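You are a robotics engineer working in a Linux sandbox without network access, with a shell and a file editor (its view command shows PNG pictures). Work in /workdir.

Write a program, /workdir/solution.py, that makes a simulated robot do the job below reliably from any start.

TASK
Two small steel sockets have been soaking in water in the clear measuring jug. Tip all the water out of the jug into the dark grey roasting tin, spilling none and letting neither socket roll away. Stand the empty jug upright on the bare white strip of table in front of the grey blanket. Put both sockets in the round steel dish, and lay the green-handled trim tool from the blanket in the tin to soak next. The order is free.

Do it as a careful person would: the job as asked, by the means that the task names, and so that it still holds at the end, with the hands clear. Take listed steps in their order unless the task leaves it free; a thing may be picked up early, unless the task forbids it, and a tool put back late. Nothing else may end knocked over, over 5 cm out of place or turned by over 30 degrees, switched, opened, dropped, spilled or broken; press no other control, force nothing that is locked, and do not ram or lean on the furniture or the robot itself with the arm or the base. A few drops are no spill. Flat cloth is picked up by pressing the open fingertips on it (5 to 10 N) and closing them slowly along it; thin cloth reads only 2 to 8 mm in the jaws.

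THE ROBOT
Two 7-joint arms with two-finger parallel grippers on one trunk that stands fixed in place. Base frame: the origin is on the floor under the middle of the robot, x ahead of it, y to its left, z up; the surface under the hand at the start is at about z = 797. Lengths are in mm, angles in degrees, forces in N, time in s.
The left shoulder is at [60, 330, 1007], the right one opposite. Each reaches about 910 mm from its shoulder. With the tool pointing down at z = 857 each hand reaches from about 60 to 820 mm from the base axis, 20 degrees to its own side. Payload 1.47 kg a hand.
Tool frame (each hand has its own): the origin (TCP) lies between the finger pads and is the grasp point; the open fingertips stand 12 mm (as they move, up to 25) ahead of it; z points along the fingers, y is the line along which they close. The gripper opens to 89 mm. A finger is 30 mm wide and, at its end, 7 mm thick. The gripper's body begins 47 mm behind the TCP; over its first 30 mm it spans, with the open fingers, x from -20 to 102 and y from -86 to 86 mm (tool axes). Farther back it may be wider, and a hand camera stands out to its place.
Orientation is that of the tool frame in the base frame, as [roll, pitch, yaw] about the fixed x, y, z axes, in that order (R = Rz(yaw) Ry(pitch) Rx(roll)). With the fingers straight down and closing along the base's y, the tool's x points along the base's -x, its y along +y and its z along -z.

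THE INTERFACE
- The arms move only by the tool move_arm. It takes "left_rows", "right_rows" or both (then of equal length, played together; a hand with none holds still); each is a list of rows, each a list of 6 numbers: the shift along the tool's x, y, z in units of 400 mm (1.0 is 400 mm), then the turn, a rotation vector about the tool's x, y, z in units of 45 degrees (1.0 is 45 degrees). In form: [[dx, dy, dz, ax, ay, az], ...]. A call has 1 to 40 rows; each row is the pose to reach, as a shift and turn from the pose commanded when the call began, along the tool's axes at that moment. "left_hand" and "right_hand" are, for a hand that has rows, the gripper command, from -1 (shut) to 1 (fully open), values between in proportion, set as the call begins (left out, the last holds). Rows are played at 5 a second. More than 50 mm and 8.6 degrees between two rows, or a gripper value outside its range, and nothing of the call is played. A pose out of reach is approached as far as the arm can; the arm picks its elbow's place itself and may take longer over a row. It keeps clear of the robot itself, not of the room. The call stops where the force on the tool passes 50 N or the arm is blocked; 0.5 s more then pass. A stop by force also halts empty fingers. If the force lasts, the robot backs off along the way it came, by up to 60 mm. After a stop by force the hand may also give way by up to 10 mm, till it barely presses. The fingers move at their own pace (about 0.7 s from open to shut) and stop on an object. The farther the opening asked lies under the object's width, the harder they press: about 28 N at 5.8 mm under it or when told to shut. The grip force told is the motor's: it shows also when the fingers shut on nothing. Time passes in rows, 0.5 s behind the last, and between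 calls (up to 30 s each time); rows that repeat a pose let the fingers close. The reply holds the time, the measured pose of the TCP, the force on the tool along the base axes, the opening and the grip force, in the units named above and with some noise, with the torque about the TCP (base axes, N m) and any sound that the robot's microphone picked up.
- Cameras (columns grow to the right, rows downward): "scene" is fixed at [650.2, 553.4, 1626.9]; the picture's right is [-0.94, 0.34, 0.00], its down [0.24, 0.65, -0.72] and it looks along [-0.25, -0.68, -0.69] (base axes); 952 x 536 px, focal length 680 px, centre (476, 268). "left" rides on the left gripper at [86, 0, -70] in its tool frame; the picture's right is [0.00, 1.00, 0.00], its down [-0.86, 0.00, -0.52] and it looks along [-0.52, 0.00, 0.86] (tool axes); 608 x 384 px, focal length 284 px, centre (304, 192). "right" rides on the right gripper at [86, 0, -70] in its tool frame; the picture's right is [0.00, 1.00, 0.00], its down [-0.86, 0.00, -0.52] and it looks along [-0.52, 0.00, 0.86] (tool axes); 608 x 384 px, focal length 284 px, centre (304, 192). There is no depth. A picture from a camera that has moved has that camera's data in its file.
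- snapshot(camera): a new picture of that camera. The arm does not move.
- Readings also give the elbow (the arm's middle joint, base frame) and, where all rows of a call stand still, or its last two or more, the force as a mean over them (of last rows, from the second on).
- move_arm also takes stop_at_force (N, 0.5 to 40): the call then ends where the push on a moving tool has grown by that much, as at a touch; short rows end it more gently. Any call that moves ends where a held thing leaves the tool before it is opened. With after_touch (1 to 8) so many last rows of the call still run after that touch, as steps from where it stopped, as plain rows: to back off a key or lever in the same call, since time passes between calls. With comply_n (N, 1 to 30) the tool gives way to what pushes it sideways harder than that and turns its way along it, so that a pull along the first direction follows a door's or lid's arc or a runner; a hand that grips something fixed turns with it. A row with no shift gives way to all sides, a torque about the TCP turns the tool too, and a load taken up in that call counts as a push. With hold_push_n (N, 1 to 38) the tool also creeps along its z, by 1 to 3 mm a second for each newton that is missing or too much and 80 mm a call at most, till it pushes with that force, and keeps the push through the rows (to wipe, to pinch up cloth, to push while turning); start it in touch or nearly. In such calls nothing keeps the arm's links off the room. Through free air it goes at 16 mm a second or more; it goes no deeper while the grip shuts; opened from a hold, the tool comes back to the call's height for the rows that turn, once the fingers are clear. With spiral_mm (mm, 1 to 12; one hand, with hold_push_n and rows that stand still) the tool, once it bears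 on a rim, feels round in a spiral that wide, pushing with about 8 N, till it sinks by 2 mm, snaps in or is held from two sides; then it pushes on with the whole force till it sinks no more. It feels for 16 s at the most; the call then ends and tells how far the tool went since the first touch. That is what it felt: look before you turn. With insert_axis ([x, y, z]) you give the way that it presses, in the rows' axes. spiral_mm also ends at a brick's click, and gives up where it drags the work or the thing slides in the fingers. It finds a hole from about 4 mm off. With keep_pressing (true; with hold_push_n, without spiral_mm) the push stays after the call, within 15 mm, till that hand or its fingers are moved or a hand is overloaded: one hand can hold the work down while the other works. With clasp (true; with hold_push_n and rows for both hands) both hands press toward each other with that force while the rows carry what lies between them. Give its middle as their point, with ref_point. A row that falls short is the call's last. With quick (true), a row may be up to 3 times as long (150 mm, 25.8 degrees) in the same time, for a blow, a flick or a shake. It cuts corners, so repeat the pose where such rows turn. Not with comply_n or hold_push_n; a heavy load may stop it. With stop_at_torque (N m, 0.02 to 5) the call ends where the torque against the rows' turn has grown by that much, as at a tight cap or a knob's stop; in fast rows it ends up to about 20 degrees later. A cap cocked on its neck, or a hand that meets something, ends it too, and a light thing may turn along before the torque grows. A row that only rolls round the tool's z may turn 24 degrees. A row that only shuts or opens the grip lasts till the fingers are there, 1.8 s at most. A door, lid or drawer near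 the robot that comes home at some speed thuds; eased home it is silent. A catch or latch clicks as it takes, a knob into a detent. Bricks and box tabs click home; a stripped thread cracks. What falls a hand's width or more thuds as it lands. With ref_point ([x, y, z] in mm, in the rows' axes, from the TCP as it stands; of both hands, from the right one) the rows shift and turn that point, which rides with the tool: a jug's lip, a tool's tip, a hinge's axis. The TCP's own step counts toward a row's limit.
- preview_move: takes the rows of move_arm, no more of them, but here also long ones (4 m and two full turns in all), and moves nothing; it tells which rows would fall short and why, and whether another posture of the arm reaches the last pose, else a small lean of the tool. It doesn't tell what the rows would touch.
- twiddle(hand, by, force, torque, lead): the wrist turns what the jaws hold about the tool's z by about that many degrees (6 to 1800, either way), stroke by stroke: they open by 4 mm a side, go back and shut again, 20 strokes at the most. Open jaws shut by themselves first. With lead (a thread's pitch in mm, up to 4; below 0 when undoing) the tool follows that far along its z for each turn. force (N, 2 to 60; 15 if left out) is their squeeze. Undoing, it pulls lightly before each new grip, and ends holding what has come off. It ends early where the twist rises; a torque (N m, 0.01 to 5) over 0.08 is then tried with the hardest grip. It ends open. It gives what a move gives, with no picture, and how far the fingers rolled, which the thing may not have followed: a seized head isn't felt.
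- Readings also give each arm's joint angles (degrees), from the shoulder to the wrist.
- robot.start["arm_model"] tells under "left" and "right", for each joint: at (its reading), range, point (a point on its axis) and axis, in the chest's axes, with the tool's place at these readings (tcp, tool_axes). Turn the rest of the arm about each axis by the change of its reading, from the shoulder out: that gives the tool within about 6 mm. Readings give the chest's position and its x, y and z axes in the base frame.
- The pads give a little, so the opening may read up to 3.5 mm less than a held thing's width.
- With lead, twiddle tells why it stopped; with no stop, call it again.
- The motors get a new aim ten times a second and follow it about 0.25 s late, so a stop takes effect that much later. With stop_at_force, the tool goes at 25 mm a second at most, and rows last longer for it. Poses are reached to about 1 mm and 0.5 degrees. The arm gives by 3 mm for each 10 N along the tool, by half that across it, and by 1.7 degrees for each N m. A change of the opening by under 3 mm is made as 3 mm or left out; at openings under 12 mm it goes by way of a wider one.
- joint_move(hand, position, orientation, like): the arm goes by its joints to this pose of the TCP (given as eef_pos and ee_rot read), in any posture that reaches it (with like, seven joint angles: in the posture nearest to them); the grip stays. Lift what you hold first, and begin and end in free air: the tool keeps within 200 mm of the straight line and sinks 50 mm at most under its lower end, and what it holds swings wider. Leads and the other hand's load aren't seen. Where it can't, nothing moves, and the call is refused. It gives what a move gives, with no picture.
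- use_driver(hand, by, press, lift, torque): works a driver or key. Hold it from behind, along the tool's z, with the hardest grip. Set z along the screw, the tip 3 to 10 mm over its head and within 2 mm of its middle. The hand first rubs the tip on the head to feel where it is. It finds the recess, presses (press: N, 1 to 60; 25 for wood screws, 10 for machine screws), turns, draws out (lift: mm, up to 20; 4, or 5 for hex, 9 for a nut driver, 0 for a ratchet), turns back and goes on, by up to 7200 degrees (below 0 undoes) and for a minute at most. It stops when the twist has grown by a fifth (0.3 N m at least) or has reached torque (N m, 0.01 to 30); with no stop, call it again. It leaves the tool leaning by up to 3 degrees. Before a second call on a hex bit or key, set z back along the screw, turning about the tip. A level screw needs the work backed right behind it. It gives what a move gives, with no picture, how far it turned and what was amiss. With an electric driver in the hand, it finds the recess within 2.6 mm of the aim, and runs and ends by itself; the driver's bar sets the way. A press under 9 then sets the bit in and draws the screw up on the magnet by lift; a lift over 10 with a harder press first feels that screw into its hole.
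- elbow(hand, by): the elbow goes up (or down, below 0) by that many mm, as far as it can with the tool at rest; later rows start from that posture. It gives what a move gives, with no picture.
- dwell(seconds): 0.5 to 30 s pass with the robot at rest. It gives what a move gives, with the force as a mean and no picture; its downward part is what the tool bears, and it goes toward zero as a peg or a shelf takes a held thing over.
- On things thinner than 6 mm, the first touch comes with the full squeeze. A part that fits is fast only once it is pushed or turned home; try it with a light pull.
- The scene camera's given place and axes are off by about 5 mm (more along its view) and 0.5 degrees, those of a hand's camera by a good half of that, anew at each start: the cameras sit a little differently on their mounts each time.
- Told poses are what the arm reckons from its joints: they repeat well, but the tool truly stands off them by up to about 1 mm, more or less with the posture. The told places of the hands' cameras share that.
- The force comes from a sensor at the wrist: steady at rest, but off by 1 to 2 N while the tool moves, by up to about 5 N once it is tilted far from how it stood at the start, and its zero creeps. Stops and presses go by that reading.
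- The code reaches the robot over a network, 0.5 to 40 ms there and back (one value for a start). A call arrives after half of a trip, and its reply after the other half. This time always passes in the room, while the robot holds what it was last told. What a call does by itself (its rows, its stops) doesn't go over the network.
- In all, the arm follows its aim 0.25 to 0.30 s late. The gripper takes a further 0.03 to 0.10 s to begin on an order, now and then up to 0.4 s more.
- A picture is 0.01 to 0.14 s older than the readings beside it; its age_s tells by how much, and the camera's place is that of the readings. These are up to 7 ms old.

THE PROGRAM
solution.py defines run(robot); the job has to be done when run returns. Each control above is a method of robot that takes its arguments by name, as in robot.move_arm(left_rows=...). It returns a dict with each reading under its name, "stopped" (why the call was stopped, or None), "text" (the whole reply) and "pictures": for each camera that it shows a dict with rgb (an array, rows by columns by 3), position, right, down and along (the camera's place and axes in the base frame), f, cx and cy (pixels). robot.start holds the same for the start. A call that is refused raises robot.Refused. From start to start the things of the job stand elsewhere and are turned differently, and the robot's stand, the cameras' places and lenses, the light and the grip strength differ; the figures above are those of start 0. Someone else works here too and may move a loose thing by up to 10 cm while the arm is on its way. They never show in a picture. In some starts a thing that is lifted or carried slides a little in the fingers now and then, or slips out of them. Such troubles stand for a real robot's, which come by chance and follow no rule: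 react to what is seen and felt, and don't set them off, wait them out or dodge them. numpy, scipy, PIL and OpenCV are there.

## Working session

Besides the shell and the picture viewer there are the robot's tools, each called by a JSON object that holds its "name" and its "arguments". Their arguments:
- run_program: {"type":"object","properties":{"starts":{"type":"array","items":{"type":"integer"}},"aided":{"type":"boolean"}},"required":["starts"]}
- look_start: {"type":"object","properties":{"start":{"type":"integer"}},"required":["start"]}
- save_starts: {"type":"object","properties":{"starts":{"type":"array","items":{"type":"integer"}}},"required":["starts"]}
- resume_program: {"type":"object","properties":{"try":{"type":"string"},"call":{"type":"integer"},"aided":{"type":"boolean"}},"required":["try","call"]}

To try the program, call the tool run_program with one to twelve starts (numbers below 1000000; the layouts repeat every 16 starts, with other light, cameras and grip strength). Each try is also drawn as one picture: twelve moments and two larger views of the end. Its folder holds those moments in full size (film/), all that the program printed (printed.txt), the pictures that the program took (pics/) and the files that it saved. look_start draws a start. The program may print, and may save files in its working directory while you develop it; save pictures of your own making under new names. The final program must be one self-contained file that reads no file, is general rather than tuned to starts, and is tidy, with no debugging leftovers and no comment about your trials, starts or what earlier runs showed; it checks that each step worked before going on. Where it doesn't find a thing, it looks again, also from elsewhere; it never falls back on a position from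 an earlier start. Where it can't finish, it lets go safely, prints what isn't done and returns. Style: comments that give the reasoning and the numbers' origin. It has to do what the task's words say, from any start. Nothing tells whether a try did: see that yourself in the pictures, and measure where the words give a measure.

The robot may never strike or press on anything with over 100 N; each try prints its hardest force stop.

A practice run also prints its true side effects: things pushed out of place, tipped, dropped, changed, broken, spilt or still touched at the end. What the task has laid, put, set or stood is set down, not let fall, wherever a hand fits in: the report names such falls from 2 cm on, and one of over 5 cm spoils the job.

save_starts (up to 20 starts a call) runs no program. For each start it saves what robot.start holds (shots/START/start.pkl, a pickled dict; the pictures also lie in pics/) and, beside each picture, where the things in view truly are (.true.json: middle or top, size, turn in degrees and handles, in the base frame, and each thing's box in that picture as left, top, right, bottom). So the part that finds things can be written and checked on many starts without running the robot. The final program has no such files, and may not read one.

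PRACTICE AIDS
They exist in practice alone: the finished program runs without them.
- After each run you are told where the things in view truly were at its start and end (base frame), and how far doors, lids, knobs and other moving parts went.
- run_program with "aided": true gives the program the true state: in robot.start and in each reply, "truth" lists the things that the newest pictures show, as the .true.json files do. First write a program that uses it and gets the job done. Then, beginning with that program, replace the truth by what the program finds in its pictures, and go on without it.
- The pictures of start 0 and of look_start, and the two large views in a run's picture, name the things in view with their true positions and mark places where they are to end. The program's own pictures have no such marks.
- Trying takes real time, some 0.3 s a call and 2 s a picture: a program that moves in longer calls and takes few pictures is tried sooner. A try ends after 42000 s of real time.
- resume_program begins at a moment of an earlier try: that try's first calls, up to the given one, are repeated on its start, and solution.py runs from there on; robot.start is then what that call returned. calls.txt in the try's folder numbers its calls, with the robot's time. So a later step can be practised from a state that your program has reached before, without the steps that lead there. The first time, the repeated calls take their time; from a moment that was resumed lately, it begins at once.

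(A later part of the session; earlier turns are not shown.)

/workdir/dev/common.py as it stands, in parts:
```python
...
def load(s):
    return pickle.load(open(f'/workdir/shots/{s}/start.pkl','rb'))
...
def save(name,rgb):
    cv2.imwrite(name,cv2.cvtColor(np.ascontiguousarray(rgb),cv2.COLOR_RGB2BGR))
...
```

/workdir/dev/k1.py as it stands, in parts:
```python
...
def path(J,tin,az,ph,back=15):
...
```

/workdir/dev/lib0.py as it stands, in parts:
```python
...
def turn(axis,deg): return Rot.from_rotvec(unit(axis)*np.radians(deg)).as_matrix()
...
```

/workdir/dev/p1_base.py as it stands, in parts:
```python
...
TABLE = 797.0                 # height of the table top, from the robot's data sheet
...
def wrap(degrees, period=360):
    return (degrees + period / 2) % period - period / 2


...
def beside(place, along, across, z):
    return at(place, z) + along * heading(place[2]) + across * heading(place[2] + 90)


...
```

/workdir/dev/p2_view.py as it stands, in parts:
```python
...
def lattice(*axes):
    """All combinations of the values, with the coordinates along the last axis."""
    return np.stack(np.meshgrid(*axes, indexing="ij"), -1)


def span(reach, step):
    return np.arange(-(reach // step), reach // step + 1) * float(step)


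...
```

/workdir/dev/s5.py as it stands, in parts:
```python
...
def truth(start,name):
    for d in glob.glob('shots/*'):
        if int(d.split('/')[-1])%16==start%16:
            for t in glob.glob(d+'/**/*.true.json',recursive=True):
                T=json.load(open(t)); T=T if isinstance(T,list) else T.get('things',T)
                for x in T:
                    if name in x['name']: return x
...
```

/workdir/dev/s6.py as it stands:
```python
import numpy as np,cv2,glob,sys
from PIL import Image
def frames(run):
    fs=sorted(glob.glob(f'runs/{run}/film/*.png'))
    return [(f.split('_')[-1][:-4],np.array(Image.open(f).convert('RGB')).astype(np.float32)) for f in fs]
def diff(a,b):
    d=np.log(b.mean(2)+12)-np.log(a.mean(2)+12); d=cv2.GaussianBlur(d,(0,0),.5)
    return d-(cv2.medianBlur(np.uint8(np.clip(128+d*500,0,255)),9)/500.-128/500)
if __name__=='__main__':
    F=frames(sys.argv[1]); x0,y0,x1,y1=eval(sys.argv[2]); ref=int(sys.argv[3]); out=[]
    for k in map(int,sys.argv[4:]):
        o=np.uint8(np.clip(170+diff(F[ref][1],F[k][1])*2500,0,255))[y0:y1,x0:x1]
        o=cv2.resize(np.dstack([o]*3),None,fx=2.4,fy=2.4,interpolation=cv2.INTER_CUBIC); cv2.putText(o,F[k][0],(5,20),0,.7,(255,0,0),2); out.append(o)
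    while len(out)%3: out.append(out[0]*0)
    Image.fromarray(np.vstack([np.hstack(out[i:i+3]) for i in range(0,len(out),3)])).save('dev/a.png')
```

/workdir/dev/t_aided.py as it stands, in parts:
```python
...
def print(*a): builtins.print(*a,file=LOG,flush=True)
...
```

```bash
cd /workdir; wc -l dev/p*.py dev/full.py; cat dev/p4_job.py
```

```text
   359 dev/p1_base.py
   148 dev/p2_view.py
   150 dev/p3_find.py
   502 dev/p4_job.py
   467 dev/p4_job_014.py
   496 dev/p4_job_020.py
   511 dev/p4_job_repick.py
  1159 dev/full.py
  3792 total
# ---------------------------------------------------------------------------------------------- grips and ways

# The jug is taken from above, one finger inside its wall and one outside its handle, which lie 50 mm apart. The two
# pads bear over their whole length, so it can't swing in the grip, and the hand stays over the water when it is tipped.
JUG_GRIP = np.array([-76.0, 0, 108])                          # leaves 10 mm between the rim and the gripper's body
JUG_HAND = turn(Y, -3.5) @ np.column_stack([-Y, -X, -Z])      # parallel to the jug's flared wall
JUG_LIP = np.array([71.0, 0, 145])
SLIDE = 22            # a held thing may have crept this far out of the fingers
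SOCKET_GRIP = 27      # TCP over a socket's floor: the closing fingertips then stay 3 mm over it
TIN_FLOOR, DISH_FLOOR = TABLE + 3, TABLE + 16
TOOL_GRIP = TABLE + 31      # the fingertips reach 10 mm below the middle of the handle

# Stages of the pour: the tilt, the lip's place ahead of the tin's middle, the gap to the tin, and degrees per row.
# Water that falls from higher than the tin's rim runs up its corners and over it. So the 145 mm long jug is dipped into
# the tin foot first, which needs its lip 38 mm ahead, and is lowest while the water (62 to 88 degrees) begins to run.
# The sockets slide at about 104 degrees; the lip is then low and drawn back, so they have the tin's length to stop in.
POUR = [(0, 38, 77, 3), (20, 38, 52, 3), (35, 38, 30, 3), (45, 38, 20, 3), (55, 38, 12, 3),
        (62, 38, 4, 0.5), (69, 38, 4, 0.5), (76, 38, 8, 0.5), (82, 38, 10, 0.5), (88, 38, 12, 0.5),
        (94, 10, 12, 0.8), (100, -25, 12, 0.8), (106, -25, 12, 0.8), (112, -25, 31, 0.8), (118, -25, 50, 0.8)]


def jug_held(foot, rot):
    return foot + rot @ JUG_GRIP, rot @ JUG_HAND


def jug_upright(place, height=0):
    return jug_held(at(place, TABLE + height), turn(Z, place[2]))


def jug_tipped(tin, toward, tilt, ahead, clear):
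    """The hand's pose with the jug tipped toward a heading, its lip so far ahead of the tin's middle, and so high
    that the jug stays that clear of the tin."""
    body = np.array([p for h in np.linspace(0, 145, 11) for p in circle(50 + h / 14.5, h)] + [JUG_LIP])
    rot = turn(heading(toward + 90), tilt) @ turn(Z, toward)
    lip = at(tin, 0) + heading(toward) * ahead
    points = (body - JUG_LIP) @ rot.T + lip
    # The tin's wall rises 2 mm for each mm outward; it is taken as 5 mm nearer, for the error of the tin's place.
    wall = np.clip(TABLE + 50 + 2 * box_distance(*local(tin, points), (133, 87), 30), TIN_FLOOR, TABLE + 50)
    return jug_held(lip + Z * (wall + clear - points[:, 2]).max() - rot @ JUG_LIP, rot)


def pouring_ways(tin, over):
    """Ways to pour along the tin, each from a pose to look from, through POUR, to the jug upright again.
    over is extra height, to pass things that already lie in the tin."""
    for toward in wrap(tin[2] - 90, 180) + 90 + np.array([0, -12, 12, -180]):
        down = [jug_tipped(tin, toward, tilt, ahead, clear + over) for tilt, ahead, clear, _ in POUR]
        up = [jug_tipped(tin, toward, tilt, 0, 30 + SLIDE + over) for tilt in (100, 80, 60, 40, 20)]
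        yield [(down[0][0] + [15, 0, 40], down[0][1]), *down, *up, down[0]]


def socket_grips(socket, across, floor, room, jug, tried):
    """Grips (pose, opening) for a socket, the best first. room(points) tells how far points are from what is around.
    The socket is up to 36 mm across and its place is known to 7 mm, hence the wide opening where there is room."""
    options = []
    for side in range(-180, 180, 15):
        for opening in (54, 44):
            pose = at(socket, floor + SOCKET_GRIP), hand_down(side)
            faces = np.outer((-1, 1), (opening / 2, opening / 2 + 8)).ravel()
            pads = lattice((-15, 0, 15), faces, [0]) @ pose[1].T + pose[0]
            body = lattice((-45, 30, 110), (-70, 0, 70), [0]) @ pose[1].T + pose[0]
            clear = min(room(pads).min(), 7, 7 if jug is None else JUG.distance(jug, body).min())
            # A lying socket is held best square to its axis; the wrist has most room with the camera outward.
            merit = clear + 3 * (opening == 54) - 4 * abs(np.sin(np.radians(side + 90 - across))) - abs(side) / 50
            # A grip that was tried at this place has come to nothing, since the socket still lies there.
            merit -= sum(12 for p, r in tried if gap(p, socket) < 15 and angle_between(r, pose[1]) < 25)
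            options.append((merit, pose, opening))
    return [option[1:] for option in sorted(options, key=lambda option: -option[0])[:6]]


def dish_ways(dish, others, shoulder):
    """Ways to set a socket down in the dish, well away from its wall and the others (offsets from its middle)."""
    side = bearing(dish - shoulder)
    spots = lattice(span(36, 4), span(24, 4)).reshape(-1, 2)
    # The socket and the opened fingers cover 34 by 62 mm. The first socket leaves room for the second.
    clear = 63 - np.linalg.norm(np.abs(spots) + (17, 31), axis=1)
    for other in others or [-36 * heading(side)]:
        clear = np.minimum(clear, box_distance(*(local((0, 0, side), other) - spots).T, (17, 31), 5) - 17)
    spot = beside((*dish[:2], side), *spots[clear.argmax()], DISH_FLOOR + SOCKET_GRIP)
    for lean in (0, 12, 24):
        yield [raised((spot, hand_down(side, lean)), 75), (spot, hand_down(side, lean))]


def laying_ways(tin, now, lean):
    """Ways to lay the trim tool in the tin, the least turn from its heading now first. It is 249 mm long and the
    tin's floor 236 by 150, so it has to lie 24 degrees askew; its middle is 64 mm from the grip."""
    for toward in sorted(tin[2] + np.array([-24, 24, 156, 204]), key=lambda toward: abs(wrap(toward - now))):
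        pose = beside((*tin[:2], toward), -64, 0, TOOL_GRIP + lean / 8), hand_down(toward, lean)
        yield [raised(pose, 105), pose]


# ---------------------------------------------------------------------------------------------- the job

class Job:
    """Each step looks first. It returns True if it sees its work done; else it does a piece and is called again."""
    # From 430 mm up a picture covers about 900 by 400 mm. The first three cover the middle of the table, where the
    # arms work; the others are for a search.
    OVERVIEW = [(400, -200), (650, -100), (450, 200)]
    FURTHER = [(400, -550), (700, -400), (700, 200), (400, 480), (300, 0)]
    TRIES = 8           # for each step; it needs two at most when nothing goes wrong

    def __init__(self, robot):
        self.rig = Rig(robot)
        self.places, self.arms = self.rig.places, (self.rig.right, self.rig.left)
        self.overview, self.first_places = [], {}
        self.blanket = None             # x of the blanket's front edge
        self.pours, self.empty, self.stood, self.laid = 0, False, False, False
        self.delivered = 0              # how many sockets have been put in the dish
        self.tried = []                 # the grips that were tried on sockets
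        self.held = None                # arm, thing, pose and opening to put it back with
        self.handled = False            # whether anything was picked up in this round
        self.slipped_at = None          # where the hand was after it last lost or put back something
        self.spent, self.troubles = Counter(), {}       # for each step: the tries it has used, and its last trouble

    # ---- looking

    def look(self, target, height, offset=(0, 0)):
        """A picture from above, with the target a little over its middle, where the fingers hide nothing."""
        def ways(arm):
            out = unit(at(at(target, 0) - arm.kin.shoulder, 0))
            for shift in (0, 40, -40, 80, -80, -160):
                for side in (0, 30, -30, 60, -60):
                    eye = at(target, height) + at(offset, 0) + out * shift
                    pose = camera_pose(eye, at(target, TABLE) - 35 * heading(side), side)
                    yield [raised(pose, max(TRAVEL - pose[0][2], 0)), pose]
        arm, way = self.rig.choose(ways, self.arms)
        arm.go(way[-1], opening=OPEN)
        return arm.picture()

    def survey(self):
        self.overview = [self.look(target, TABLE + 430) for target in self.OVERVIEW]
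        for thing in (TIN, DISH, JUG, TOOL):
            fits = [thing.locate(view, target, 300) for view, target in zip(self.overview, self.OVERVIEW)]
            place, fit = max(fits, key=lambda fit: fit[1])
            if fit > 0.85 * thing.enough:
                self.places[thing] = place
        self.first_places = dict(self.places)
        return True

    def guesses(self, thing):
        """Where a thing was last seen, and then wherever a search of the table shows something like it."""
        if thing in self.places:
            yield self.places[thing]
        for target in self.OVERVIEW + self.FURTHER:
            place, fit = thing.locate(self.look(target, TABLE + 430), target, 300)
            if fit > 0.85 * thing.enough:
                yield place

    def find(self, thing, height=TABLE + 340, offset=(0, 0)):
        """A thing's place now, taken from a picture that has it near the middle, and that picture."""
        for guess in self.guesses(thing):
            for _ in range(3):
                view = self.look(guess, height, offset)
                place, fit = thing.locate(view, guess, 130)
                if fit < 0.85 * thing.enough:
                    break
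                if fit > thing.enough and gap(place, guess) < 40:
                    self.places[thing] = place
                    return place, view
                guess = place
        self.places.pop(thing, None)
        raise Missing(f"the {thing.name} was not found")

    def confirm(self, arm, thing):
        """The last look before a grip: the thing may have been moved while the hand was on its way."""
        place = thing.follow(arm.picture(), self.places[thing])
        if place is not self.places[thing]:
            if place is not None:
                self.places[thing] = place
            raise Trouble(f"the {thing.name} is not where it was")

    # ---- handling

    def take(self, arm, thing, grip, opening, widths, lift):
        """From just over the grip: feels its way down, shuts, checks the width of what it has, lifts, and returns
        that width."""
        above = arm.pose
        touched = arm.feel(grip, 5, 3.5)
        blocked = touched and arm.pose[0][2] > grip[0][2] + 5
        if touched and not blocked:
            arm.move(raised(arm.pose, 2))
        width = None if blocked else arm.grip(0)
        if blocked or not widths[0] < width < widths[1]:
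            arm.grip(opening)
            arm.move(above, step=15)
            raise Trouble("the fingers met something too early" if blocked else f"the fingers shut to {width:.0f} mm")
        self.held, self.handled = (arm, thing, arm.pose, opening), True
        self.places.pop(thing, None)
        arm.move(raised(grip, lift), step=15)
        return width

    def bring(self, arm, goal, ways):
        """Carries what the hand holds over a goal, following it if it has been moved. Returns the way on from there."""
        for _ in range(4):
            place = self.places[goal]
            way = max(ways(place), key=lambda way: min(arm.room_from_here(way), Arm.AMPLE - 4))
            if arm.room_from_here(way) < Arm.ROOM:
                raise Trouble(f"the {goal.name} is out of this posture's reach")
            arm.move(way[0], step=22, degrees=5)
            found = goal.follow(arm.picture(), place)
            if found is None:
                # Higher up, and with the camera swung forward, the picture takes in more.
                p, r = way[0]
                arm.move((p + Z * 70, turn(r[:, 1], 15) @ r), step=22, degrees=5)
                found = goal.follow(arm.picture(), place)
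                if found is None:
                    raise Trouble(f"the {goal.name} is not where it was")
            if found is place:
                return way
            self.places[goal] = found
        raise Trouble(f"the {goal.name} doesn't stay in one place")

    def set_down(self, arm, pose, opening):
        """Lowers what the hand holds until it is borne, opens and rises. It may hang lower than when it was taken."""
        arm.move(raised(pose, SLIDE + 20), step=20)
        for _ in range(3):
            before = arm.pose[0][2]
            touched = arm.feel(raised(pose, -10), 3, 2.5)
            height = arm.pose[0][2] - pose[0][2]
            # An early touch may be a sagging end or the sensor's noise; it is firm when going on gains nothing.
            if not touched or height < 4 or before - arm.pose[0][2] < 3:
                break
        if arm.width < 12:
            raise Trouble("the held thing left the fingers")
        if not touched or height > SLIDE + 14:
            raise Trouble(f"the held thing was not borne where it should be, but {height:.0f} mm off that height")
        arm.grip(opening or arm.width + 14)
        self.held = None
        arm.move(raised(pose, 80), step=20)

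    def let_go(self):
        """After trouble: puts back what the hand still holds, or notes where it lost it."""
        if self.held is None:
            return
        arm, thing, home, opening = self.held
        if arm.width > 12:
            try:
                arm.move(raised(arm.pose, 25), raised(home, 105), step=20, degrees=5)
                self.set_down(arm, home, opening)
            except Trouble:
                if arm.width > 12:
                    arm.feel((at(arm.pose[0], TABLE + 15), arm.pose[1]), 4, 3)
                    arm.grip(opening)
                    arm.move(raised(arm.pose, 80), step=20)
        self.held, self.slipped_at = None, arm.pose[0]
        if thing:
            self.places[thing] = np.array([*arm.pose[0][:2], 0])

    # ---- the jug

    def free_spots(self, side):
        """Bare places for the jug in the middle of the strip, to the left (1) or right (-1) of the tin, the best first.
        From 310 mm off the tin's middle on, the jug leaves the hand room to work anywhere in the tin."""
        tin = self.places[TIN]
        for ahead, away in ((40, 380), (140, 320), (-60, 450)):
            target = tin[0] + ahead if self.blanket is None else self.blanket - 130, tin[1] + side * away
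            view = self.look(target, TABLE + 430)
            if side < 0:
                self.blanket = blanket_edge(view, target) or self.blanket
            if self.blanket is not None:
                # The strip is 300 mm wide between the table's edge and the blanket.
                spots = [np.array([self.blanket - 150, tin[1] + side * d, 90]) for d in range(320, 521, 25)]
                spots = [spot for spot in spots if bare(view, spot)]
                if spots:
                    # Where it is to stay it gets some more room; on the left the right arm has to reach it.
                    return sorted(spots, key=lambda spot: abs(gap(spot, tin) - (370 if side < 0 else 0)))
        raise Missing("no bare place was found on the strip")

    def standing_ways(self, spots):
        for spot in spots:
            if TIN.distance(self.places[TIN], spot) > 160:
                for toward in (spot[2], spot[2] + 30, spot[2] - 30):
                    yield [jug_upright((*spot[:2], toward), 100), jug_upright((*spot[:2], toward))]

    def pouring_ways(self, tin):
        # The sockets and the trim tool's handle, should they lie in the tin already, are less than 35 mm high.
        return pouring_ways(tin, 35 if self.pours or self.laid else 0)

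    def pour(self, arm, unloaded, gripped):
        """Tips the held jug out into the tin. unloaded is the force reading of the empty hand, gripped the width
        at which the jug was taken."""
        for _ in range(2):
            way = self.bring(arm, TIN, self.pouring_ways)
            for pace, stages in groupby(zip(POUR, way[1:]), lambda stage: stage[0][3]):
                # Handle and wall draw together toward the rim by 1 mm in 10, so the width tells to 3 mm how far
                # the jug has crept out of the fingers. The hand keeps that much further back along the jug's axis.
                crept = min(3 + 10 * max(gripped - arm.width, 0), SLIDE) * JUG_HAND.T @ Z
                arm.move(*[(p + r @ crept, r) for _, (p, r) in stages], step=12, degrees=pace)
            self.rig.call("dwell", seconds=2)
            self.pours += 1
            arm.move(*way[1 + len(POUR):], step=25, degrees=6)
            # The jug weighs 1.5 N, and 3 N or more with its water.
            if unloaded - arm.weight() < 2.4:
                break
        self.empty = True

    def jug_step(self):
        if self.stood:
            jug, view = self.find(JUG)
            inside = level(jug, 45, TABLE + 15, 1)
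            # Seen through the jug, a socket reaches 0.35 or more and the bare floor 0.1.
            left_in = sockets_in(glint([view], inside), inside, gap(inside, jug) < 32, 0.24)
            if left_in and self.pours < 2 and self.delivered < 2:
                self.empty = False
            # Its foot is 100 mm wide; 75 mm from the strip's middle it is still 25 mm from either edge.
            if self.empty and abs(jug[0] - (self.blanket - 150)) < 75:
                return True
        self.stood = False
        tin, _ = self.find(TIN)
        spots = self.free_spots(-1)
        jug, _ = self.find(JUG)
        del self.places[JUG]            # it goes with the hand, so it is nothing to plan around
        picking = [jug_upright(jug, 70), jug_upright(jug), jug_upright(jug, 85)]
        try:
            middles = [[]] if self.empty else list(self.pouring_ways(tin))
            ends = list(self.standing_ways(spots))[:6]
            ways = [picking + middle + end for middle in middles for end in ends]
            arm, way = self.rig.choose(lambda arm: ways, [self.rig.right])
            final = True
        except Trouble:
            # Beyond the right arm's reach: the left arm stands it next to the tin first.
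            self.places[JUG] = jug
            spots = self.free_spots(1)
            del self.places[JUG]
            ways = [picking + end for end in self.standing_ways(spots)]
            arm, way = self.rig.choose(lambda arm: ways, [self.rig.left])
            final = False
        arm.go(way[0], then=way[1:], opening=78)
        self.places[JUG] = jug
        unloaded = arm.weight()
        self.confirm(arm, JUG)
        gripped = self.take(arm, JUG, way[1], 78, (44, 56), 85)
        if final and not self.empty:
            self.pour(arm, unloaded, gripped)
        ends = list(self.standing_ways(spots))
        end = max(ends, key=lambda end: min(arm.room_from_here(end), Arm.AMPLE - 4), default=None)
        if end is None or arm.room_from_here(end) < Arm.ROOM:
            raise Trouble("no bare place on the strip is within this posture's reach")
        arm.move(end[0], step=22, degrees=5)
        self.set_down(arm, end[1], 78)
        spout = end[1][1] @ JUG_HAND.T @ X
        self.places[JUG], self.stood = np.array([*(end[1][0] - spout * JUG_GRIP[0])[:2], bearing(spout)]), final
        return False

    # ---- the sockets

    def close_look(self, place, floor, reach, allowed):
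        """The sockets around a place and the heading square to each, from three sides."""
        lengthwise = 0, 0, wrap(place[2] - 90, 180) + 90
        offsets = [beside(lengthwise, *offset, 0) for offset in ((70, -20), (-70, -20), (0, 20))]
        views = [self.look(place, TABLE + 260, offset) for offset in offsets]
        points = level(place, reach, floor + 13, 1)
        sockets = sockets_in(glint(views, points), points, allowed(points))
        return [(socket, crosswise(views, socket)) for socket in sockets]

    def strays(self):
        """Places on the open table where something of a socket's size lies that wasn't there at first."""
        around = self.places[TIN] if self.slipped_at is None else self.slipped_at
        points = level(around, 300, TABLE + 13, 1)
        # A tall thing hides table beside it in a picture, the more the taller it is.
        open_table = np.all([thing.distance(place, points) > thing.height / 4
                             for thing, place in [*self.places.items(), *self.first_places.items()]], 0)
        for target, before in zip(self.OVERVIEW, self.overview):
            yield from sockets_in(change(before, self.look(target, TABLE + 430), points), points, open_table)

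    def socket_in_tin(self):
        """A socket's place, the heading square to it, the height of its floor and a function for the room around it."""
        def wall(points):
            return -box_distance(*local(tin, points), (120, 76), 20)

        def room(points):
            return np.min([wall(points)] + [gap(points, other) - 16 for other, _ in found[1:]], 0)

        tin, _ = self.find(TIN)
        # Once the trim tool lies in the tin, its steel would be taken for sockets.
        found = [] if self.laid else self.close_look(tin, TIN_FLOOR, 160, lambda points: wall(points) > 8)
        return (*found[0], TIN_FLOOR, room) if found else None

    def socket_on_table(self):
        """The same for a socket that has got onto the open table."""
        def room(points):
            return np.min([thing.distance(place, points) for thing, place in self.places.items()], 0)

        for stray in self.strays():
            # Within 12 mm there is room for one socket only, so an edge beside it can't be taken for a second.
            found = self.close_look(at(stray, 0), TABLE + 2, 50, lambda points: gap(points, stray) < 12)
            if found:
                return *found[0], TABLE + 2, room
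        raise Missing("no further socket was found in the tin or on the table")

    def sockets_in_dish(self):
        """The dish's place and the places of the sockets in it."""
        # Seen at a slant, a standing socket shows its dark side against the dish's bright floor.
        dish, view = self.find(DISH, TABLE + 290, (-90, -50))
        points = level(dish, 70, DISH_FLOOR + 11, 1)
        found = sockets_in(glint([view], points) * (gap(points, dish) < 58), points, gap(points, dish) < 50)
        # One picture may miss a socket or take a shadow for one, so an unexpected count is checked from three sides.
        if len(found) != min(self.delivered, 2):
            close = self.close_look(dish, DISH_FLOOR, 70, lambda points: gap(points, dish) < 50)
            found = [socket for socket, _ in close] or found
        return dish, found

    def socket_step(self):
        dish, in_dish = self.sockets_in_dish()
        if len(in_dish) == 2 and self.delivered >= 2:
            return True
        found = self.socket_in_tin()
        if found is None and len(in_dish) == 2:
            # One has slipped into the dish. It belongs there, and near the wall the fingers would only shove the dish.
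            print("A socket lies in the dish without having been set down there; it is left as it is")
            self.delivered = 2
            return True
        socket, across, floor, room = found or self.socket_on_table()
        others = [at(other - dish, 0) for other in in_dish]
        grips = socket_grips(socket, across, floor, room, self.places.get(JUG), self.tried)

        def ways(arm):
            for grip, _ in grips:
                for end in dish_ways(dish, others, arm.kin.shoulder):
                    yield [(at(socket, TRAVEL), grip[1]), grip, (at(socket, LOW + 10), grip[1]), *end]

        arm, way = self.rig.choose(ways, self.arms)
        opening = next(opening for grip, opening in grips if grip is way[1])
        self.tried.append(way[1])
        arm.go(raised(way[1], 60), then=way[1:], opening=opening)
        # The last look before the grip. The socket goes along if the tin is moved, so both are checked.
        view, points = arm.picture(), level(socket, 50, socket[2], 1)
        pushed = TIN.follow(view, self.places[TIN]) if floor == TIN_FLOOR else None
        if (pushed is not None and pushed is not self.places[TIN]
                or not sockets_in(glint([view], points), points, gap(points, socket) < 8)):
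            raise Trouble("the socket is not where it was")
        self.take(arm, None, way[1], opening, (17, 39), LOW + 10 - way[1][0][2])
        end = self.bring(arm, DISH, lambda dish: dish_ways(dish, others, arm.kin.shoulder))
        self.set_down(arm, end[1], None)
        self.delivered += 1
        return False

    # ---- the trim tool

    def tool_step(self):
        tin, _ = self.find(TIN)
        tool, _ = self.find(TOOL)
        ends = np.array([beside(tool, along, 0, 0) for along in (TOOL.low[0], TOOL.high[0])])
        self.laid = TIN.distance(tin, ends).max() < -14         # both ends are inside the rim, which is 9 mm wide
        if self.laid:
            return True

        def ways(_):
            for lean in (0, 15, 30):
                # The lower corner of a leaning fingertip dips, so the hand stays that much higher.
                grip = at(tool, TOOL_GRIP + lean / 8), hand_down(tool[2], lean)
                for end in laying_ways(tin, tool[2], lean):
                    yield [raised(grip, 60), grip, raised(grip, 105), *end]

        arm, way = self.rig.choose(ways, self.arms)
        lean = np.degrees(np.arccos(min(-way[1][1][2, 2], 1)))
        arm.go(way[0], then=way[1:], opening=54)
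        self.confirm(arm, TOOL)
        self.take(arm, TOOL, way[1], 54, (26, 38), 105)         # the handle is 34 mm thick
        end = self.bring(arm, TIN, lambda tin: laying_ways(tin, tool[2], lean))
        self.set_down(arm, end[1], 50)
        self.places[TOOL] = np.array([*end[1][0][:2], bearing(end[1][1][:, 0])])
        return False

    # ---- the whole

    def attempt(self, step):
        """Repeats a step until it sees its work done. Returns None, or the last trouble if it could not be done."""
        while self.spent[step] < self.TRIES:
            try:
                if step():
                    return None
                self.spent[step] += 1
            except Trouble as trouble:
                self.spent[step] += 1
                self.troubles[step] = trouble
                print(f"At {self.rig.last['clock']:.0f} s: {trouble}")
                try:
                    self.let_go()
                except Trouble as further:
                    print(f"While letting go: {further}")
                if isinstance(trouble, Missing):
                    break
        return self.troubles.get(step, "it did not hold")


def run(robot):
    job = Job(robot)
    job.attempt(job.survey)
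    steps = {"tip the jug out into the tin and stand it on the strip": job.jug_step,
             "put both sockets in the dish": job.socket_step,
             "lay the trim tool in the tin": job.tool_step}
    # Every further round sees whether everything still holds and mends what doesn't, until one has nothing to do.
    for later in (False, True, True, True):
        job.handled, troubles = False, {}
        for text, step in steps.items():
            troubles[text] = job.attempt(step)
            if troubles[text] and not later:
                break           # the later steps would make this one harder to mend
        if later and not job.handled:
            break
    for text, trouble in troubles.items():
        print(f"Not done: {text} ({trouble})" if trouble else f"Done: {text}")
```

```bash
cd /workdir; cat dev/s8.py; for s in 1025 1073 1041 1121 1169 1153 1057 1105 1233 1137 1281 1297; do echo == $s; ls runs/024_start$s | tr '\n' ' '; echo; grep -a -E "VARIANT|LEFT" runs/024_start$s/printed.txt; grep -a stage runs/024_start$s/log.txt; done
```

```text
import sys,json; sys.path.insert(0,'dev')
from s6 import *
exec(open('dev/s5.py').read().split('def V(f)')[0])
out=[]
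runs=sys.argv[1:]
for run in runs:
    st=int(run.split('start')[-1]); x=truth(st,'tin'); c=x['centre']; tin=np.array([c[0],c[1],wrap(x['yaw']-90,180)+90])
    j=json.load(open(f'runs/{run}/pics/000_scene.json')); e=np.array(j['position']); A=np.array([j['right'],j['down'],j['along']])
    pts=beside(tin,0,0,TABLE)+lattice(-span(200,1.3),-span(330,1.3),[0])[:,:,0]@turn(Z,tin[2]-90).T
    d=(pts-e)@A.T; uv=np.float32((np.array([j['cx'],j['cy']])+j['f']*d[...,:2]/d[...,2:])*640/952+[0,20]-.5)
    F=frames(run); t=[int(f[0][:-1]) for f in F]
    calls=[l.split() for l in open(f'runs/{run}/calls.txt')]; dw=[float(c[1]) for c in calls if c[-1]=='dwell']; end=dw[1]
    pre=[k for k in range(11) if 5<t[k]<end-22]; post=[k for k in range(11) if t[k]>end-6]
    def wet(ks):
        D=np.array([[diff(F[a][1],F[b][1]) for a in pre] for b in ks]).reshape(-1,400,640)
        return np.median(D,0)
    for ks in (post[:3],post[-3:]):
        o=cv2.remap(np.float32(wet(ks)),uv,None,cv2.INTER_CUBIC); o=np.dstack([np.uint8(np.clip(190+o*3500,0,255))]*3).copy()
        cv2.putText(o,f'{st} {[t[k] for k in ks]}',(150,20),0,.55,(255,0,0),2); out.append(o)
while len(out)%4: out.append(out[0]*0)
Image.fromarray(np.vstack([np.hstack(out[i:i+4]) for i in range(0,len(out),4)])).save('dev/a.png')
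== 1025
after.pkl before.pkl calls.txt film.png log.txt printed.txt solution.py w00_survey.pkl w01_survey.pkl w02_survey.pkl w03_find-jug_step.pkl w04_free_spots-jug_step.pkl w05_find-jug_step.pkl w06_confirm-jug_step.pkl w07_bring-_pour.pkl 
VARIANT old FULL 3.8
LEFT 1.5
[74s cpu18] stage 3 dw 0.3 [ 0.  -0.5 -3.5]
[89s cpu19] stage 0.5 dw 0.3 [ 0.  -0.8 -2.1]
[98s cpu20] stage 0.8 dw 0.3 [ 0.7 -1.1 -1.9]
== 1073
after.pkl before.pkl calls.txt film.png log.txt printed.txt solution.py w00_survey.pkl w01_survey.pkl w02_survey.pkl w03_find-jug_step.pkl w04_free_spots-jug_step.pkl w05_find-jug_step.pkl w06_confirm-jug_step.pkl w07_bring-_pour.pkl 
VARIANT old FULL 3.6
LEFT 1.9
[74s cpu18] stage 3 dw 0.3 [-0.5 -0.1 -3.3]
[89s cpu19] stage 0.5 dw 0.3 [-0.5 -0.2 -1.8]
[98s cpu20] stage 0.8 dw 0.3 [-0.5  0.1 -1.3]
== 1041
after.pkl before.pkl calls.txt film.png log.txt printed.txt solution.py w00_survey.pkl w01_survey.pkl w02_survey.pkl w03_find-jug_step.pkl w04_free_spots-jug_step.pkl w05_find-jug_step.pkl w06_confirm-jug_step.pkl w07_bring-_pour.pkl 
VARIANT 0.5 FULL 3.0
LEFT 1.5
[76s cpu18] stage 3 dw 0.0 [ 0.   0.1 -3. ]
[91s cpu19] stage 0.5 dw 0.0 [ 0.4  0.5 -1.8]
[100s cpu20] stage 0.8 dw 0.0 [ 0.3  0.4 -1.3]
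== 1121
after.pkl before.pkl calls.txt film.png log.txt printed.txt solution.py w00_survey.pkl w01_survey.pkl w02_survey.pkl w03_find-jug_step.pkl w04_free_spots-jug_step.pkl w05_find-jug_step.pkl w06_confirm-jug_step.pkl w07_bring-_pour.pkl 
VARIANT 0.5 FULL 3.7
LEFT 2.0
[75s cpu18] stage 3 dw 0.0 [ 1.4 -0.1 -2.2]
[90s cpu19] stage 0.5 dw 0.0 [ 2.6  1.1 -1.6]
[99s cpu20] stage 0.8 dw 0.0 [ 3.7  2.6 -1.7]
== 1169
after.pkl before.pkl calls.txt film.png log.txt printed.txt solution.py w00_survey.pkl w01_survey.pkl w02_survey.pkl w03_find-jug_step.pkl w04_free_spots-jug_step.pkl w05_find-jug_step.pkl w06_confirm-jug_step.pkl w07_bring-_pour.pkl 
VARIANT 0.5 FULL 3.5
LEFT 1.4
[73s cpu17] stage 3 dw 0.0 [ 0.   0.8 -3. ]
[88s cpu19] stage 0.5 dw 0.0 [ 0.1  1.5 -1.5]
[98s cpu19] stage 0.8 dw 0.0 [-0.1  2.1 -0.4]
== 1153
after.pkl before.pkl calls.txt film.png log.txt printed.txt solution.py w00_survey.pkl w01_survey.pkl w02_survey.pkl w03_find-jug_step.pkl w04_free_spots-jug_step.pkl w05_find-jug_step.pkl w06_confirm-jug_step.pkl w07_bring-_pour.pkl 
VARIANT 0.5 FULL 3.3
LEFT 1.7
[74s cpu17] stage 3 dw 0.9 [-0.5 -1.  -2.5]
[88s cpu18] stage 0.5 dw 0.9 [-0.1 -1.5 -1.3]
[98s cpu19] stage 0.8 dw 0.9 [ 0.4 -1.  -0.5]
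== 1057
after.pkl before.pkl calls.txt film.png log.txt printed.txt solution.py w00_survey.pkl w01_survey.pkl w02_survey.pkl w03_find-jug_step.pkl w04_free_spots-jug_step.pkl w05_find-jug_step.pkl w06_confirm-jug_step.pkl w07_bring-_pour.pkl 
VARIANT 1.2 FULL 3.5
LEFT 1.8
[72s cpu17] stage 3 dw 0.4 [-1.  -1.1 -3.5]
[78s cpu18] stage 1.2 dw 0.4 [-1.4 -1.4 -2.2]
[88s cpu18] stage 0.8 dw 0.4 [-1.7 -2.1 -1.9]
== 1105
after.pkl before.pkl calls.txt film.png log.txt printed.txt solution.py w00_survey.pkl w01_survey.pkl w02_survey.pkl w03_find-jug_step.pkl w04_free_spots-jug_step.pkl w05_find-jug_step.pkl w06_confirm-jug_step.pkl w07_bring-_pour.pkl 
VARIANT 1.2 FULL 3.4
LEFT 1.5
[76s cpu18] stage 3 dw 0.0 [ 0.1 -1.4 -3.3]
[82s cpu18] stage 1.2 dw 0.0 [ 1.1 -1.8 -1.6]
[92s cpu19] stage 0.8 dw 0.0 [ 1.2 -1.  -0.5]
== 1233
after.pkl before.pkl calls.txt film.png log.txt printed.txt solution.py w00_survey.pkl w01_survey.pkl w02_survey.pkl w03_find-jug_step.pkl w04_free_spots-jug_step.pkl w05_find-jug_step.pkl w06_confirm-jug_step.pkl w07_bring-_pour.pkl 
VARIANT 1.2 FULL 3.5
LEFT 1.5
[76s cpu18] stage 3 dw 0.2 [ 0.3  0.9 -3.7]
[82s cpu18] stage 1.2 dw 0.2 [ 0.6  1.5 -1.5]
[92s cpu19] stage 0.8 dw 0.2 [ 0.9  1.7 -0.9]
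== 1137
after.pkl before.pkl calls.txt film.png log.txt printed.txt solution.py w00_survey.pkl w01_survey.pkl w02_survey.pkl w03_find-jug_step.pkl w04_free_spots-jug_step.pkl w05_find-jug_step.pkl w06_confirm-jug_step.pkl w07_bring-_pour.pkl 
VARIANT 2.4 FULL 3.3
LEFT 1.7
[76s cpu18] stage 3 dw 0.0 [-0.2  0.3 -2. ]
[80s cpu18] stage 2.4 dw 0.0 [-0.1  0.5 -0.9]
[89s cpu19] stage 0.8 dw 0.0 [-0.1  0.   0.3]
== 1281
after.pkl before.pkl calls.txt film.png log.txt printed.txt solution.py w00_survey.pkl w01_survey.pkl w02_survey.pkl w03_find-jug_step.pkl w04_free_spots-jug_step.pkl w05_find-jug_step.pkl w06_confirm-jug_step.pkl w07_bring-_pour.pkl 
VARIANT 2.4 FULL 3.1
LEFT 1.4
[73s cpu17] stage 3 dw 0.3 [ 0.7 -0.4 -3. ]
[77s cpu17] stage 2.4 dw 0.3 [ 1.  -0.5 -2.1]
[86s cpu18] stage 0.8 dw 0.3 [ 1.4 -0.7 -1.2]
== 1297
after.pkl before.pkl calls.txt film.png log.txt printed.txt solution.py w00_survey.pkl w01_survey.pkl w02_survey.pkl w03_find-jug_step.pkl w04_free_spots-jug_step.pkl w05_find-jug_step.pkl w06_confirm-jug_step.pkl w07_bring-_pour.pkl 
VARIANT 2.4 FULL 3.1
LEFT 1.7
[72s cpu18] stage 3 dw 0.3 [ 0.6  0.4 -1.4]
[76s cpu18] stage 2.4 dw 0.3 [1.4 1.  0. ]
[86s cpu19] stage 0.8 dw 0.3 [3.1 0.2 1.4]
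```

```bash
cd /workdir; cat > dev/s9.py <<'E'
import sys,json,pickle; sys.path.insert(0,'dev')
import numpy as np,cv2
from PIL import Image
from s6 import diff
exec(open('dev/s5.py').read().split('def V(f)')[0])
V={1025: 'old', 1073: 'old', 1041: .5, 1121: .5, 1169: .5, 1153: .5, 1057: 1.2, 1105: 1.2, 1233: 1.2, 1137: 2.4, 1281: 2.4, 1297: 2.4}
out=[]
for st,v in V.items():
    x=truth(st,'tin'); c=x['centre']; tin=np.array([c[0],c[1],wrap(x['yaw']-90,180)+90])
    a=pickle.load(open(f'runs/024_start{st}/before.pkl','rb')); b=pickle.load(open(f'runs/024_start{st}/after.pkl','rb'))
    e=np.array(a['position']); A=np.array([a['right'],a['down'],a['along']])
    pts=beside(tin,0,0,TABLE)+lattice(-span(200,1.1),-span(290,1.1),[0])[:,:,0]@turn(Z,tin[2]-90).T
    d=(pts-e)@A.T; uv=np.float32((np.array([a['cx'],a['cy']])+a['f']*d[...,:2]/d[...,2:])-.5)
    o=cv2.remap(np.float32(diff(a['rgb'],b['rgb'])),uv,None,cv2.INTER_CUBIC); o=np.dstack([np.uint8(np.clip(190+o*2500,0,255))]*3).copy()
    cv2.putText(o,f'{st} {v}',(10,20),0,.7,(255,0,0),2); out.append(o)
    if st==1025:
        Image.fromarray(np.uint8(cv2.remap(b['rgb'],uv,None,cv2.INTER_CUBIC).clip(0,255))).save('dev/b.png')
Image.fromarray(np.vstack([np.hstack(out[i:i+3]) for i in range(0,len(out),3)])).save('dev/a.png')
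E
python3 dev/s9.py; python3 -c "
from PIL import Image; print(Image.open('/workdir/dev/a.png').size)"
```

```text
(1581, 1452)
```

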